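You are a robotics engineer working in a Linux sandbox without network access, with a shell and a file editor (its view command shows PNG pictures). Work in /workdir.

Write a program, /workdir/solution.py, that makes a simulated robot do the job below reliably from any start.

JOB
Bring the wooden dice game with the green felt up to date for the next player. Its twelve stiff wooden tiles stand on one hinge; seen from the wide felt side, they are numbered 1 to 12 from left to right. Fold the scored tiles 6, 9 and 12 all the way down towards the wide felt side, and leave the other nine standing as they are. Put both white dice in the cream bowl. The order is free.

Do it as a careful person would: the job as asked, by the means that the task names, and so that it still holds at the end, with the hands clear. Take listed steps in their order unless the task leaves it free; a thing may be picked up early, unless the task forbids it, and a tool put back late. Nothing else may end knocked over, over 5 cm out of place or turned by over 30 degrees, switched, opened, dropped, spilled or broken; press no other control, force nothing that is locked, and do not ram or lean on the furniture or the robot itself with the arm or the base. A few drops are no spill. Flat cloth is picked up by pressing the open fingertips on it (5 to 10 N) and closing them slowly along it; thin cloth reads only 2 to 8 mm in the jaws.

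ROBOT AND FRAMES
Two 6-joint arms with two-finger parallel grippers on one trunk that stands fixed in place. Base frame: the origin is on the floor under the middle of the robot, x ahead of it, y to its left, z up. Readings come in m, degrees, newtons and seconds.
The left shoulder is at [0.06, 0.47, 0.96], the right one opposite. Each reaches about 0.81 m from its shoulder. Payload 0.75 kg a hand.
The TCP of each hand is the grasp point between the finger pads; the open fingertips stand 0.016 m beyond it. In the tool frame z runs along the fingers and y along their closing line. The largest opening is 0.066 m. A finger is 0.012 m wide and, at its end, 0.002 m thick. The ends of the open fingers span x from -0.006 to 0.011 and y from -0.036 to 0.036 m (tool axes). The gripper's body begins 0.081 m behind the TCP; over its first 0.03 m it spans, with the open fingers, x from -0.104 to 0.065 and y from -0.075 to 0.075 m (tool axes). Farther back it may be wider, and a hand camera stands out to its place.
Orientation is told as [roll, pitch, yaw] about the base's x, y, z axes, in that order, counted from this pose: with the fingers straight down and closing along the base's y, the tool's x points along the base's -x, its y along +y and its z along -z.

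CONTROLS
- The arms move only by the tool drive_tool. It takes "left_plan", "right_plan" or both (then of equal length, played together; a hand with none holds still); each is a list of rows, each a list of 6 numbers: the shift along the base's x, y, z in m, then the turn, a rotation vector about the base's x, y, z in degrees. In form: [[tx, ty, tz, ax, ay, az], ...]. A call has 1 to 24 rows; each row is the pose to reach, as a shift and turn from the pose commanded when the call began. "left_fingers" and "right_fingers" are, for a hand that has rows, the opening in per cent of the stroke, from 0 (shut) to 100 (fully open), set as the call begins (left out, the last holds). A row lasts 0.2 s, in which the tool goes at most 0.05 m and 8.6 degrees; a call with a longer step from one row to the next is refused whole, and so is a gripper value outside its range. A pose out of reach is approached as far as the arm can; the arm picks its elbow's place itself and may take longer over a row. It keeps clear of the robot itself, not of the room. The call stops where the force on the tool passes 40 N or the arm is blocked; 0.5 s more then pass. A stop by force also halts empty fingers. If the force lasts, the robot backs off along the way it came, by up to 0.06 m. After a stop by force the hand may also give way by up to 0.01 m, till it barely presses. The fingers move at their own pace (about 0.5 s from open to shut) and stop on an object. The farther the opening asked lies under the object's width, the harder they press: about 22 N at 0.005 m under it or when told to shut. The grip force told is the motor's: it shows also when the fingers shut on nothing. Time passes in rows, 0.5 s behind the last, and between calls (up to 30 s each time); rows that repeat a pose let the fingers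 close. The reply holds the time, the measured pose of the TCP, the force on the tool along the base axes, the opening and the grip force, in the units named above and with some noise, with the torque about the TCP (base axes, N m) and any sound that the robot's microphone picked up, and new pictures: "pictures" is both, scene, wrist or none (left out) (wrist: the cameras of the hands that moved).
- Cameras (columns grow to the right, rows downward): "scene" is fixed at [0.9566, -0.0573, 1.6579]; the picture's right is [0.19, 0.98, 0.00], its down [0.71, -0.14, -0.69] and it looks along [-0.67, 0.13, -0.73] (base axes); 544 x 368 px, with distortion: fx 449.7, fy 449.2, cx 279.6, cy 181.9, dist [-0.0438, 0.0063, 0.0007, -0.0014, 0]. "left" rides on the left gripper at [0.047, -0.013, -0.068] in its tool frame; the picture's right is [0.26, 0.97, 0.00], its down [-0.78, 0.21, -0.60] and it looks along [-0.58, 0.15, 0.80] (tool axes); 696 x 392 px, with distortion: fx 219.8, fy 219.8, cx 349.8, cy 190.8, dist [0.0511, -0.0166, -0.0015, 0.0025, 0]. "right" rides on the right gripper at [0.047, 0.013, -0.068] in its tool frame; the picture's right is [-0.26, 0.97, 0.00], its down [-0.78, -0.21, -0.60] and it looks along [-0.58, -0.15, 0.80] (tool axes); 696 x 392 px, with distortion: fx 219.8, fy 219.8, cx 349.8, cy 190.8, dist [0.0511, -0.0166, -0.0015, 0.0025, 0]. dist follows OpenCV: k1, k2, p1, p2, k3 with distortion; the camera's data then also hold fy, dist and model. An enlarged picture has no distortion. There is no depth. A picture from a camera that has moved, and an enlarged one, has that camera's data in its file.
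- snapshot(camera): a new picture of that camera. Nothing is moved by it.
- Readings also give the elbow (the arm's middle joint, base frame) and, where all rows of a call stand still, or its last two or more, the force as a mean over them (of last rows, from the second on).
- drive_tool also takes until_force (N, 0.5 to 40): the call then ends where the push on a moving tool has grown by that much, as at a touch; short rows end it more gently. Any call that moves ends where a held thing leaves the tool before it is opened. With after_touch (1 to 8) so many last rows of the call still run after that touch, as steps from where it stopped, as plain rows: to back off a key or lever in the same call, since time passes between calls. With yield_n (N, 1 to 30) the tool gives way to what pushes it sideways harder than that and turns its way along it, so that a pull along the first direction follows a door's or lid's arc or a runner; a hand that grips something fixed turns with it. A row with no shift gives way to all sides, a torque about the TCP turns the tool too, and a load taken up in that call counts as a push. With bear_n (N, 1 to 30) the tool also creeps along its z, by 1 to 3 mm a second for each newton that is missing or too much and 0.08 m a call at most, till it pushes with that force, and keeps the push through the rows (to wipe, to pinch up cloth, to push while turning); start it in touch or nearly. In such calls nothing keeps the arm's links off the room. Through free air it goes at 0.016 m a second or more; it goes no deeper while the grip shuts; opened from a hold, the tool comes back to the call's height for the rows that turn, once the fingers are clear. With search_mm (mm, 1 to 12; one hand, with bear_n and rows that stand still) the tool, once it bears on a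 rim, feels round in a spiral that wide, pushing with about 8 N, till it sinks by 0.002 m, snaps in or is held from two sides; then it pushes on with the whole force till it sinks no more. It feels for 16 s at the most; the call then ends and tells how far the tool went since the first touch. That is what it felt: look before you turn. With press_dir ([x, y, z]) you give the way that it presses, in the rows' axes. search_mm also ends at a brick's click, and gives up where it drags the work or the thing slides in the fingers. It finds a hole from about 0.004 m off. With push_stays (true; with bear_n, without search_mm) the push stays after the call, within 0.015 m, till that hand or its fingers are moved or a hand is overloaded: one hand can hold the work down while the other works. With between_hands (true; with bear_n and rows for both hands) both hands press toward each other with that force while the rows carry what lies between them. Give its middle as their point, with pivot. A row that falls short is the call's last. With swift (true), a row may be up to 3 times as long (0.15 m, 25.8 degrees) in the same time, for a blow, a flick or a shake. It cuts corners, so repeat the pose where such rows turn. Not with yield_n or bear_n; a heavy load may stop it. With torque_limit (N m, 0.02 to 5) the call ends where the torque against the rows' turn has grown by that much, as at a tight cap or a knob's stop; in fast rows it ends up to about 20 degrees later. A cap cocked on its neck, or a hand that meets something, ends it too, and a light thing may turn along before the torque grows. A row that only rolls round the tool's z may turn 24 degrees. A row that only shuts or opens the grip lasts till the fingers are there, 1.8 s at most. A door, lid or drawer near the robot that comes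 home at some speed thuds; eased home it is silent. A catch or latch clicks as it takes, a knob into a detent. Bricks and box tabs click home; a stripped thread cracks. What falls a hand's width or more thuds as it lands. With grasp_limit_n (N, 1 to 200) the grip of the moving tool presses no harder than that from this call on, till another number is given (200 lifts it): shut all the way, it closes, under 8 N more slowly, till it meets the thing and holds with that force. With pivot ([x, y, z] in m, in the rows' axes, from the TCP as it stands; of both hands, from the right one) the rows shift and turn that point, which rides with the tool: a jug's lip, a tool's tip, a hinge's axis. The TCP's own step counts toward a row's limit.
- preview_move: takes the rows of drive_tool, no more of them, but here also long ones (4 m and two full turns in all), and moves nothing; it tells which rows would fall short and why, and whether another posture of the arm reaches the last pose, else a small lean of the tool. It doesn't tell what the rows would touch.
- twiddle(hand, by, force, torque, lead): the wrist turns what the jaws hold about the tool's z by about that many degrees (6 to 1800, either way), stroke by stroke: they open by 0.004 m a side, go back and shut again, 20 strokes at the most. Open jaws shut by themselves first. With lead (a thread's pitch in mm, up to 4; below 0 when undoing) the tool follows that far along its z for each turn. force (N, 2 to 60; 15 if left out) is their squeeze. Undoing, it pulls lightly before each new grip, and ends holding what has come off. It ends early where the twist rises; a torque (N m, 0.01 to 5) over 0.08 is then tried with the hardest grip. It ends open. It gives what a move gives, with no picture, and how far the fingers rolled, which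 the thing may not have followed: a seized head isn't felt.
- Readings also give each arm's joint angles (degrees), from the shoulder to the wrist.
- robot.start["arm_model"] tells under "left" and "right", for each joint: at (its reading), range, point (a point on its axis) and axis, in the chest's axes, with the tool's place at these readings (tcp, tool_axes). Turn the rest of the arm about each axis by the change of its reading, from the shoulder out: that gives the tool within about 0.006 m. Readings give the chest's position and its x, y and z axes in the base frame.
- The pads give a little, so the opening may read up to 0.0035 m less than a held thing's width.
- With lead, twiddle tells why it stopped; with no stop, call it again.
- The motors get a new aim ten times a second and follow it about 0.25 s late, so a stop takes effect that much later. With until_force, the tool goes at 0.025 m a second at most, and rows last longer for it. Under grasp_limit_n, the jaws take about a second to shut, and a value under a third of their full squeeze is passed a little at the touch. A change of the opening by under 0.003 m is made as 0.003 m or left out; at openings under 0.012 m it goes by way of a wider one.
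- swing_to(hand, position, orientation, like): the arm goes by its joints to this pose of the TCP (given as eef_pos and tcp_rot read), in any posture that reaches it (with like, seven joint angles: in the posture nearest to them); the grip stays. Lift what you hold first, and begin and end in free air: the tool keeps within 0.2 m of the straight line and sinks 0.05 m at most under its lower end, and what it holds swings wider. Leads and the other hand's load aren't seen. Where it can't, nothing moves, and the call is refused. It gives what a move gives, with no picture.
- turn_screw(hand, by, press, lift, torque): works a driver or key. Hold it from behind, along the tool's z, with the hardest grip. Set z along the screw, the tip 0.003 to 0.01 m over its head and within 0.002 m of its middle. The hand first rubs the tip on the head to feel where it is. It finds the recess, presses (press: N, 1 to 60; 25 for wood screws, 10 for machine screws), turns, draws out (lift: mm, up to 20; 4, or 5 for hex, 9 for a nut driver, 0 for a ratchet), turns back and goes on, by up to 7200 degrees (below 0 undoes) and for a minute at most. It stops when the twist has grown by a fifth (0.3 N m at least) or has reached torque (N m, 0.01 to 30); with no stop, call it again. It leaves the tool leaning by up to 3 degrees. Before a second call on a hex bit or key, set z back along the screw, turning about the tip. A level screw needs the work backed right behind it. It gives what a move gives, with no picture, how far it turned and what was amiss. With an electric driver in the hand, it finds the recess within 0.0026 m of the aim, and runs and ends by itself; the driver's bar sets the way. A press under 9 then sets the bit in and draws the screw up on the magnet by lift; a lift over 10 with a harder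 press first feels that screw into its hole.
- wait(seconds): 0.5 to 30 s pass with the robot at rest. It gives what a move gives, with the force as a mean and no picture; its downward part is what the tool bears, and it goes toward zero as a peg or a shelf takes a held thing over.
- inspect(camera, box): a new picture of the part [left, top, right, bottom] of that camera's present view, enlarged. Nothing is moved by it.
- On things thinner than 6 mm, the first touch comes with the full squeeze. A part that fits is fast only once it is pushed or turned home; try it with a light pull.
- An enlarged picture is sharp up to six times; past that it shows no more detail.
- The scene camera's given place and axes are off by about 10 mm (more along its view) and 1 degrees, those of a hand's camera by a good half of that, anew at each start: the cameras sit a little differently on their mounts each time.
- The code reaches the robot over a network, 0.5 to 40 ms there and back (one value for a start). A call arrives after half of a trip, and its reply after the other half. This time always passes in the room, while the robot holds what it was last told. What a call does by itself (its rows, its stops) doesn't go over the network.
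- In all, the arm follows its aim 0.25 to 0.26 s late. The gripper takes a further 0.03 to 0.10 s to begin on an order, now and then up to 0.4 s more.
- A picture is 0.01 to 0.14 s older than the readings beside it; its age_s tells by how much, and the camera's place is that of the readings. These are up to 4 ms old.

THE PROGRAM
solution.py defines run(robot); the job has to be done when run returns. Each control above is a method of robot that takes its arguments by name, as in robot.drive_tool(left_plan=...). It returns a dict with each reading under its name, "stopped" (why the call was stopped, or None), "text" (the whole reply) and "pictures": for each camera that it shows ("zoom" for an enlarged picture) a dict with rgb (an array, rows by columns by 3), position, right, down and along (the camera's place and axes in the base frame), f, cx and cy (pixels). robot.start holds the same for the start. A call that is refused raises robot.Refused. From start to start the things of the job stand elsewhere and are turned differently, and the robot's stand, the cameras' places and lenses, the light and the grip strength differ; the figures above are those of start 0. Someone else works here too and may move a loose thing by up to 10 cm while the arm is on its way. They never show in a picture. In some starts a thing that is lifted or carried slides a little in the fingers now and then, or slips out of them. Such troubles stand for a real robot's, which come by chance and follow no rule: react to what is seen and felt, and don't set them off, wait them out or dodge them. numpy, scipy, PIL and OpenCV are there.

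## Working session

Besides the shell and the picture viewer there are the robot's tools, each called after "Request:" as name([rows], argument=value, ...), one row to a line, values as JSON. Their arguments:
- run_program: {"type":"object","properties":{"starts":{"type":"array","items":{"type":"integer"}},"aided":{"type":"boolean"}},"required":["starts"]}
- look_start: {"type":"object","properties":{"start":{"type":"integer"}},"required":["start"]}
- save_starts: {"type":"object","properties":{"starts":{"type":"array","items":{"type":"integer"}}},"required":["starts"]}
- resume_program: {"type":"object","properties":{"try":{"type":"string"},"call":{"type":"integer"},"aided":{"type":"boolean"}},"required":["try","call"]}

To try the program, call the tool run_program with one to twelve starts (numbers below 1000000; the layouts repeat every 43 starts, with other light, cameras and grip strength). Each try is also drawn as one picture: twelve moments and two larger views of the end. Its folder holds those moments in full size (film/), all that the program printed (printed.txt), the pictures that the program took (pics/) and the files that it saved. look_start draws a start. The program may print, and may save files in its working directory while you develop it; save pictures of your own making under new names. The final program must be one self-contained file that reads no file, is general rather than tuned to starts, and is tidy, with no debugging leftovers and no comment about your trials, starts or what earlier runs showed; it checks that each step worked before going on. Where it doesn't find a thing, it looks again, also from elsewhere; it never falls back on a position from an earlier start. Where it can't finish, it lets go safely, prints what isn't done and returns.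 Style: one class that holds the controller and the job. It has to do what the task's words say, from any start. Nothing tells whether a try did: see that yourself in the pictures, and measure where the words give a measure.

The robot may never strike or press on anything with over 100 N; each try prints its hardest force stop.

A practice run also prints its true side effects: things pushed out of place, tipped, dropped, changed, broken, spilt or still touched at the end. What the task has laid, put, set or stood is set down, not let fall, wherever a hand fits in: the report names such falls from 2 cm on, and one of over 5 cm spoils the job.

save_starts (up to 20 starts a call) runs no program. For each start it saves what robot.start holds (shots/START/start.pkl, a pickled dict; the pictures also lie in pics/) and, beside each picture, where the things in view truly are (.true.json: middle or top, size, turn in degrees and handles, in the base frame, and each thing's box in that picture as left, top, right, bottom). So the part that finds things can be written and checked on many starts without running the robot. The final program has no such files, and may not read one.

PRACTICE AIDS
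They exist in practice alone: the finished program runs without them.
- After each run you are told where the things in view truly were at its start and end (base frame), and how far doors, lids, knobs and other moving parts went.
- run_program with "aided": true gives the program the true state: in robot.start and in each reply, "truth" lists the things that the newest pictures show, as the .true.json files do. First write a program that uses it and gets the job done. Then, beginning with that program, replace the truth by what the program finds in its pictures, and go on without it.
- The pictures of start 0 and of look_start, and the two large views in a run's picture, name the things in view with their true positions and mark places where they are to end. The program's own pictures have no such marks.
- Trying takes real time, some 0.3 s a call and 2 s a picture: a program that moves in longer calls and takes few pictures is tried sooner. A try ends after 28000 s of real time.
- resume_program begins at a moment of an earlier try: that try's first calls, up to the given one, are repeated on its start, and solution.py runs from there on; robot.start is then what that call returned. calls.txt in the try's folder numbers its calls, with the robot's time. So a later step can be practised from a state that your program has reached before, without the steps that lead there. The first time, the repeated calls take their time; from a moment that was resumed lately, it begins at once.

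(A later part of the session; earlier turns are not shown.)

Request:
run_program(starts=[40,41,42])

```text
start 40: the program ran to its end; ended at 176 s after 166 calls; force stops 0; side effects: none; picture: runs/026_start40/film.png
truly, at the start (base frame, m): number twelve tile middle [0.473, -0.228, 0.967], turned to -0.0 degrees (shut 0.0, open 120.0); number nine tile middle [0.473, -0.306, 0.967], turned to -0.0 degrees (shut 0.0, open 120.0); number six tile middle [0.473, -0.384, 0.967], turned to -0.0 degrees (shut 0.0, open 120.0); dice middle [0.377, -0.038, 0.928], turned -112.0 degrees; bowl middle [0.525, -0.081, 0.951], turned 174.0 degrees; dice middle [0.447, 0.094, 0.928], turned 9.0 degrees; number ten tile middle [0.473, -0.28, 0.967], turned to -0.0 degrees (shut 0.0, open 120.0); number eight tile middle [0.473, -0.332, 0.967], turned to -0.0 degrees (shut 0.0, open 120.0); number eleven tile middle [0.473, -0.254, 0.967], turned to -0.0 degrees (shut 0.0, open 120.0); number seven tile middle [0.473, -0.358, 0.967], turned to -0.0 degrees (shut 0.0, open 120.0); number five tile middle [0.473, -0.41, 0.967], turned to -0.0 degrees (shut 0.0, open 120.0); number four tile middle [0.473, -0.436, 0.967], turned to -0.0 degrees (shut 0.0, open 120.0); number three tile middle [0.473, -0.462, 0.967], turned to -0.0 degrees (shut 0.0, open 120.0); number two tile middle [0.473, -0.488, 0.967], turned to -0.0 degrees (shut 0.0, open 120.0); number one tile middle [0.473, -0.514, 0.967], turned to -0.0 degrees (shut 0.0, open 120.0); dice game middle [0.55, -0.371, 0.937], turned 90.0 degrees
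truly, at the end (base frame, m): number twelve tile middle [0.5, -0.228, 0.944], turned to 120.0 degrees (shut 0.0, open 120.0); number nine tile middle [0.5, -0.306, 0.944], turned to 120.0 degrees (shut 0.0, open 120.0); number six tile middle [0.5, -0.384, 0.944], turned to 120.0 degrees (shut 0.0, open 120.0); dice middle [0.519, -0.087, 0.935], turned -138.0 degrees; bowl middle [0.525, -0.081, 0.951], turned 174.0 degrees; dice middle [0.54, -0.068, 0.935], turned -60.0 degrees; number three tile middle [0.473, -0.462, 0.967], turned to -0.0 degrees (shut 0.0, open 120.0); number two tile middle [0.473, -0.488, 0.967], turned to -0.0 degrees (shut 0.0, open 120.0); number four tile middle [0.473, -0.436, 0.967], turned to -0.0 degrees (shut 0.0, open 120.0); number one tile middle [0.473, -0.514, 0.967], turned to -0.0 degrees (shut 0.0, open 120.0); number five tile middle [0.473, -0.41, 0.967], turned to -0.0 degrees (shut 0.0, open 120.0); number seven tile middle [0.473, -0.358, 0.967], turned to -0.0 degrees (shut 0.0, open 120.0); number eight tile middle [0.473, -0.332, 0.967], turned to -0.0 degrees (shut 0.0, open 120.0); number ten tile middle [0.473, -0.28, 0.967], turned to -0.0 degrees (shut 0.0, open 120.0); number eleven tile middle [0.473, -0.254, 0.967], turned to -0.0 degrees (shut 0.0, open 120.0); dice game middle [0.55, -0.371, 0.937], turned 90.0 degrees
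truly, parts that move: number twelve tile turns from 0 (shut) to 120 (open) degrees: -0 at the start, -0 to 120 on the way, 120 at the end; number nine tile turns from 0 (shut) to 120 (open) degrees: -0 at the start, -0 to 120 on the way, 120 at the end; number six tile turns from 0 (shut) to 120 (open) degrees: -0 at the start, -0 to 120 on the way, 120 at the end; number ten tile turns from 0 (shut) to 120 (open) degrees: -0 at the start, -0 to -0 on the way, -0 at the end; number eight tile turns from 0 (shut) to 120 (open) degrees: -0 at the start, -0 to -0 on the way, -0 at the end; number eleven tile turns from 0 (shut) to 120 (open) degrees: -0 at the start, -0 to -0 on the way, -0 at the end; number seven tile turns from 0 (shut) to 120 (open) degrees: -0 at the start, -0 to -0 on the way, -0 at the end; number five tile turns from 0 (shut) to 120 (open) degrees: -0 at the start, -0 to -0 on the way, -0 at the end
Done.

start 41: the program ran to its end; ended at 163 s after 165 calls; force stops 0; side effects: none; picture: runs/026_start41/film.png
truly, at the start (base frame, m): number twelve tile middle [0.423, -0.242, 0.967], turned to -0.0 degrees (shut 0.0, open 120.0); number nine tile middle [0.423, -0.32, 0.967], turned to -0.0 degrees (shut 0.0, open 120.0); number six tile middle [0.423, -0.398, 0.967], turned to -0.0 degrees (shut 0.0, open 120.0); dice middle [0.331, -0.299, 0.928], turned 23.0 degrees; bowl middle [0.523, -0.112, 0.951], turned 15.0 degrees; dice middle [0.439, 0.1, 0.928], turned -34.0 degrees; number ten tile middle [0.423, -0.294, 0.967], turned to -0.0 degrees (shut 0.0, open 120.0); number eleven tile middle [0.423, -0.268, 0.967], turned to -0.0 degrees (shut 0.0, open 120.0); number eight tile middle [0.423, -0.346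, 0.967], turned to -0.0 degrees (shut 0.0, open 120.0); number seven tile middle [0.423, -0.372, 0.967], turned to -0.0 degrees (shut 0.0, open 120.0); number five tile middle [0.423, -0.424, 0.967], turned to -0.0 degrees (shut 0.0, open 120.0); number four tile middle [0.423, -0.45, 0.967], turned to -0.0 degrees (shut 0.0, open 120.0); number three tile middle [0.423, -0.476, 0.967], turned to -0.0 degrees (shut 0.0, open 120.0); number two tile middle [0.423, -0.502, 0.967], turned to -0.0 degrees (shut 0.0, open 120.0); number one tile middle [0.423, -0.528, 0.967], turned to -0.0 degrees (shut 0.0, open 120.0); dice game middle [0.5, -0.385, 0.937], turned 90.0 degrees
truly, at the end (base frame, m): number twelve tile middle [0.45, -0.242, 0.944], turned to 120.0 degrees (shut 0.0, open 120.0); number nine tile middle [0.45, -0.32, 0.944], turned to 120.0 degrees (shut 0.0, open 120.0); number six tile middle [0.45, -0.398, 0.944], turned to 120.0 degrees (shut 0.0, open 120.0); dice middle [0.518, -0.117, 0.935], turned 37.0 degrees; bowl middle [0.523, -0.112, 0.951], turned 15.0 degrees; dice middle [0.538, -0.098, 0.935], turned -60.0 degrees; number three tile middle [0.423, -0.476, 0.967], turned to -0.0 degrees (shut 0.0, open 120.0); number four tile middle [0.423, -0.45, 0.967], turned to -0.0 degrees (shut 0.0, open 120.0); number two tile middle [0.423, -0.502, 0.967], turned to -0.0 degrees (shut 0.0, open 120.0); number five tile middle [0.423, -0.424, 0.967], turned to -0.0 degrees (shut 0.0, open 120.0); number one tile middle [0.423, -0.528, 0.967], turned to -0.0 degrees (shut 0.0, open 120.0); number seven tile middle [0.423, -0.372, 0.967], turned to -0.0 degrees (shut 0.0, open 120.0); number eight tile middle [0.423, -0.346, 0.967], turned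 to -0.0 degrees (shut 0.0, open 120.0); number ten tile middle [0.423, -0.294, 0.967], turned to -0.0 degrees (shut 0.0, open 120.0); number eleven tile middle [0.423, -0.268, 0.967], turned to -0.0 degrees (shut 0.0, open 120.0); dice game middle [0.5, -0.385, 0.937], turned 90.0 degrees
truly, parts that move: number twelve tile turns from 0 (shut) to 120 (open) degrees: -0 at the start, -0 to 120 on the way, 120 at the end; number nine tile turns from 0 (shut) to 120 (open) degrees: -0 at the start, -0 to 120 on the way, 120 at the end; number six tile turns from 0 (shut) to 120 (open) degrees: -0 at the start, -0 to 120 on the way, 120 at the end; number ten tile turns from 0 (shut) to 120 (open) degrees: -0 at the start, -0 to -0 on the way, -0 at the end; number eleven tile turns from 0 (shut) to 120 (open) degrees: -0 at the start, -0 to -0 on the way, -0 at the end; number eight tile turns from 0 (shut) to 120 (open) degrees: -0 at the start, -0 to -0 on the way, -0 at the end; number seven tile turns from 0 (shut) to 120 (open) degrees: -0 at the start, -0 to -0 on the way, -0 at the end; number five tile turns from 0 (shut) to 120 (open) degrees: -0 at the start, -0 to -0 on the way, -0 at the end
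Done.

start 42: the program ran to its end; ended at 174 s after 166 calls; force stops 0; side effects: none; picture: runs/026_start42/film.png
truly, at the start (base frame, m): number twelve tile middle [0.44, -0.09, 0.967], turned to -0.0 degrees (shut 0.0, open 120.0); number nine tile middle [0.44, -0.168, 0.967], turned to -0.0 degrees (shut 0.0, open 120.0); number six tile middle [0.44, -0.246, 0.967], turned to -0.0 degrees (shut 0.0, open 120.0); dice middle [0.377, -0.067, 0.928], turned 42.0 degrees; bowl middle [0.49, 0.109, 0.951], turned 101.0 degrees; dice middle [0.373, 0.199, 0.928], turned -122.0 degrees; number seven tile middle [0.44, -0.22, 0.967], turned to -0.0 degrees (shut 0.0, open 120.0); number eight tile middle [0.44, -0.194, 0.967], turned to -0.0 degrees (shut 0.0, open 120.0); number five tile middle [0.44, -0.272, 0.967], turned to -0.0 degrees (shut 0.0, open 120.0); number ten tile middle [0.44, -0.142, 0.967], turned to -0.0 degrees (shut 0.0, open 120.0); number four tile middle [0.44, -0.298, 0.967], turned to -0.0 degrees (shut 0.0, open 120.0); number eleven tile middle [0.44, -0.116, 0.967], turned to -0.0 degrees (shut 0.0, open 120.0); number three tile middle [0.44, -0.324, 0.967], turned to -0.0 degrees (shut 0.0, open 120.0); number two tile middle [0.44, -0.35, 0.967], turned to -0.0 degrees (shut 0.0, open 120.0); number one tile middle [0.44, -0.376, 0.967], turned to -0.0 degrees (shut 0.0, open 120.0); dice game middle [0.517, -0.233, 0.937], turned 90.0 degrees
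truly, at the end (base frame, m): number twelve tile middle [0.467, -0.09, 0.944], turned to 120.0 degrees (shut 0.0, open 120.0); number nine tile middle [0.467, -0.168, 0.944], turned to 120.0 degrees (shut 0.0, open 120.0); number six tile middle [0.467, -0.246, 0.944], turned to 120.0 degrees (shut 0.0, open 120.0); dice middle [0.482, 0.116, 0.935], turned 58.0 degrees; bowl middle [0.49, 0.109, 0.951], turned 101.0 degrees; dice middle [0.508, 0.093, 0.935], turned -135.0 degrees; number one tile middle [0.44, -0.376, 0.967], turned to -0.0 degrees (shut 0.0, open 120.0); number two tile middle [0.44, -0.35, 0.967], turned to -0.0 degrees (shut 0.0, open 120.0); number three tile middle [0.44, -0.324, 0.967], turned to -0.0 degrees (shut 0.0, open 120.0); number four tile middle [0.44, -0.298, 0.967], turned to -0.0 degrees (shut 0.0, open 120.0); number five tile middle [0.44, -0.272, 0.967], turned to -0.0 degrees (shut 0.0, open 120.0); number seven tile middle [0.44, -0.22, 0.967], turned to -0.0 degrees (shut 0.0, open 120.0); number eight tile middle [0.44, -0.194, 0.967], turned to -0.0 degrees (shut 0.0, open 120.0); dice game middle [0.517, -0.233, 0.937], turned 90.0 degrees; number ten tile middle [0.44, -0.142, 0.967], turned to -0.0 degrees (shut 0.0, open 120.0); number eleven tile middle [0.44, -0.116, 0.967], turned to -0.0 degrees (shut 0.0, open 120.0)
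truly, parts that move: number twelve tile turns from 0 (shut) to 120 (open) degrees: -0 at the start, -0 to 120 on the way, 120 at the end; number nine tile turns from 0 (shut) to 120 (open) degrees: -0 at the start, -0 to 120 on the way, 120 at the end; number six tile turns from 0 (shut) to 120 (open) degrees: -0 at the start, -0 to 120 on the way, 120 at the end; number seven tile turns from 0 (shut) to 120 (open) degrees: -0 at the start, -0 to -0 on the way, -0 at the end; number eight tile turns from 0 (shut) to 120 (open) degrees: -0 at the start, -0 to -0 on the way, -0 at the end; number five tile turns from 0 (shut) to 120 (open) degrees: -0 at the start, -0 to -0 on the way, -0 at the end; number ten tile turns from 0 (shut) to 120 (open) degrees: -0 at the start, -0 to -0 on the way, -0 at the end; number four tile turns from 0 (shut) to 120 (open) degrees: -0 at the start, -0 to -0 on the way, -0 at the end
Done.
```

```bash
cd /workdir; cmp solution.py runs/026_start42/solution.py && cmp solution.py runs/025_start30/solution.py && echo "solution.py is the tested file"; grep -n '^import\|^from\|^class\|^def run' solution.py; grep -c Trouble runs/02[56]_*/printed.txt
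```

```text
solution.py is the tested file
8:from types import SimpleNamespace
10:import cv2
11:import numpy as np
12:from scipy.ndimage import map_coordinates, maximum_filter
13:from scipy.spatial import ConvexHull
14:from scipy.spatial.transform import Rotation
481:class DiceGameJob:
1279:def run(robot):
runs/025_start30/printed.txt:0
runs/025_start31/printed.txt:1
runs/025_start32/printed.txt:0
runs/025_start33/printed.txt:1
runs/025_start34/printed.txt:0
runs/025_start35/printed.txt:0
runs/025_start36/printed.txt:0
runs/025_start37/printed.txt:0
runs/025_start38/printed.txt:2
runs/025_start39/printed.txt:1
runs/026_start40/printed.txt:0
runs/026_start41/printed.txt:0
runs/026_start42/printed.txt:0
```

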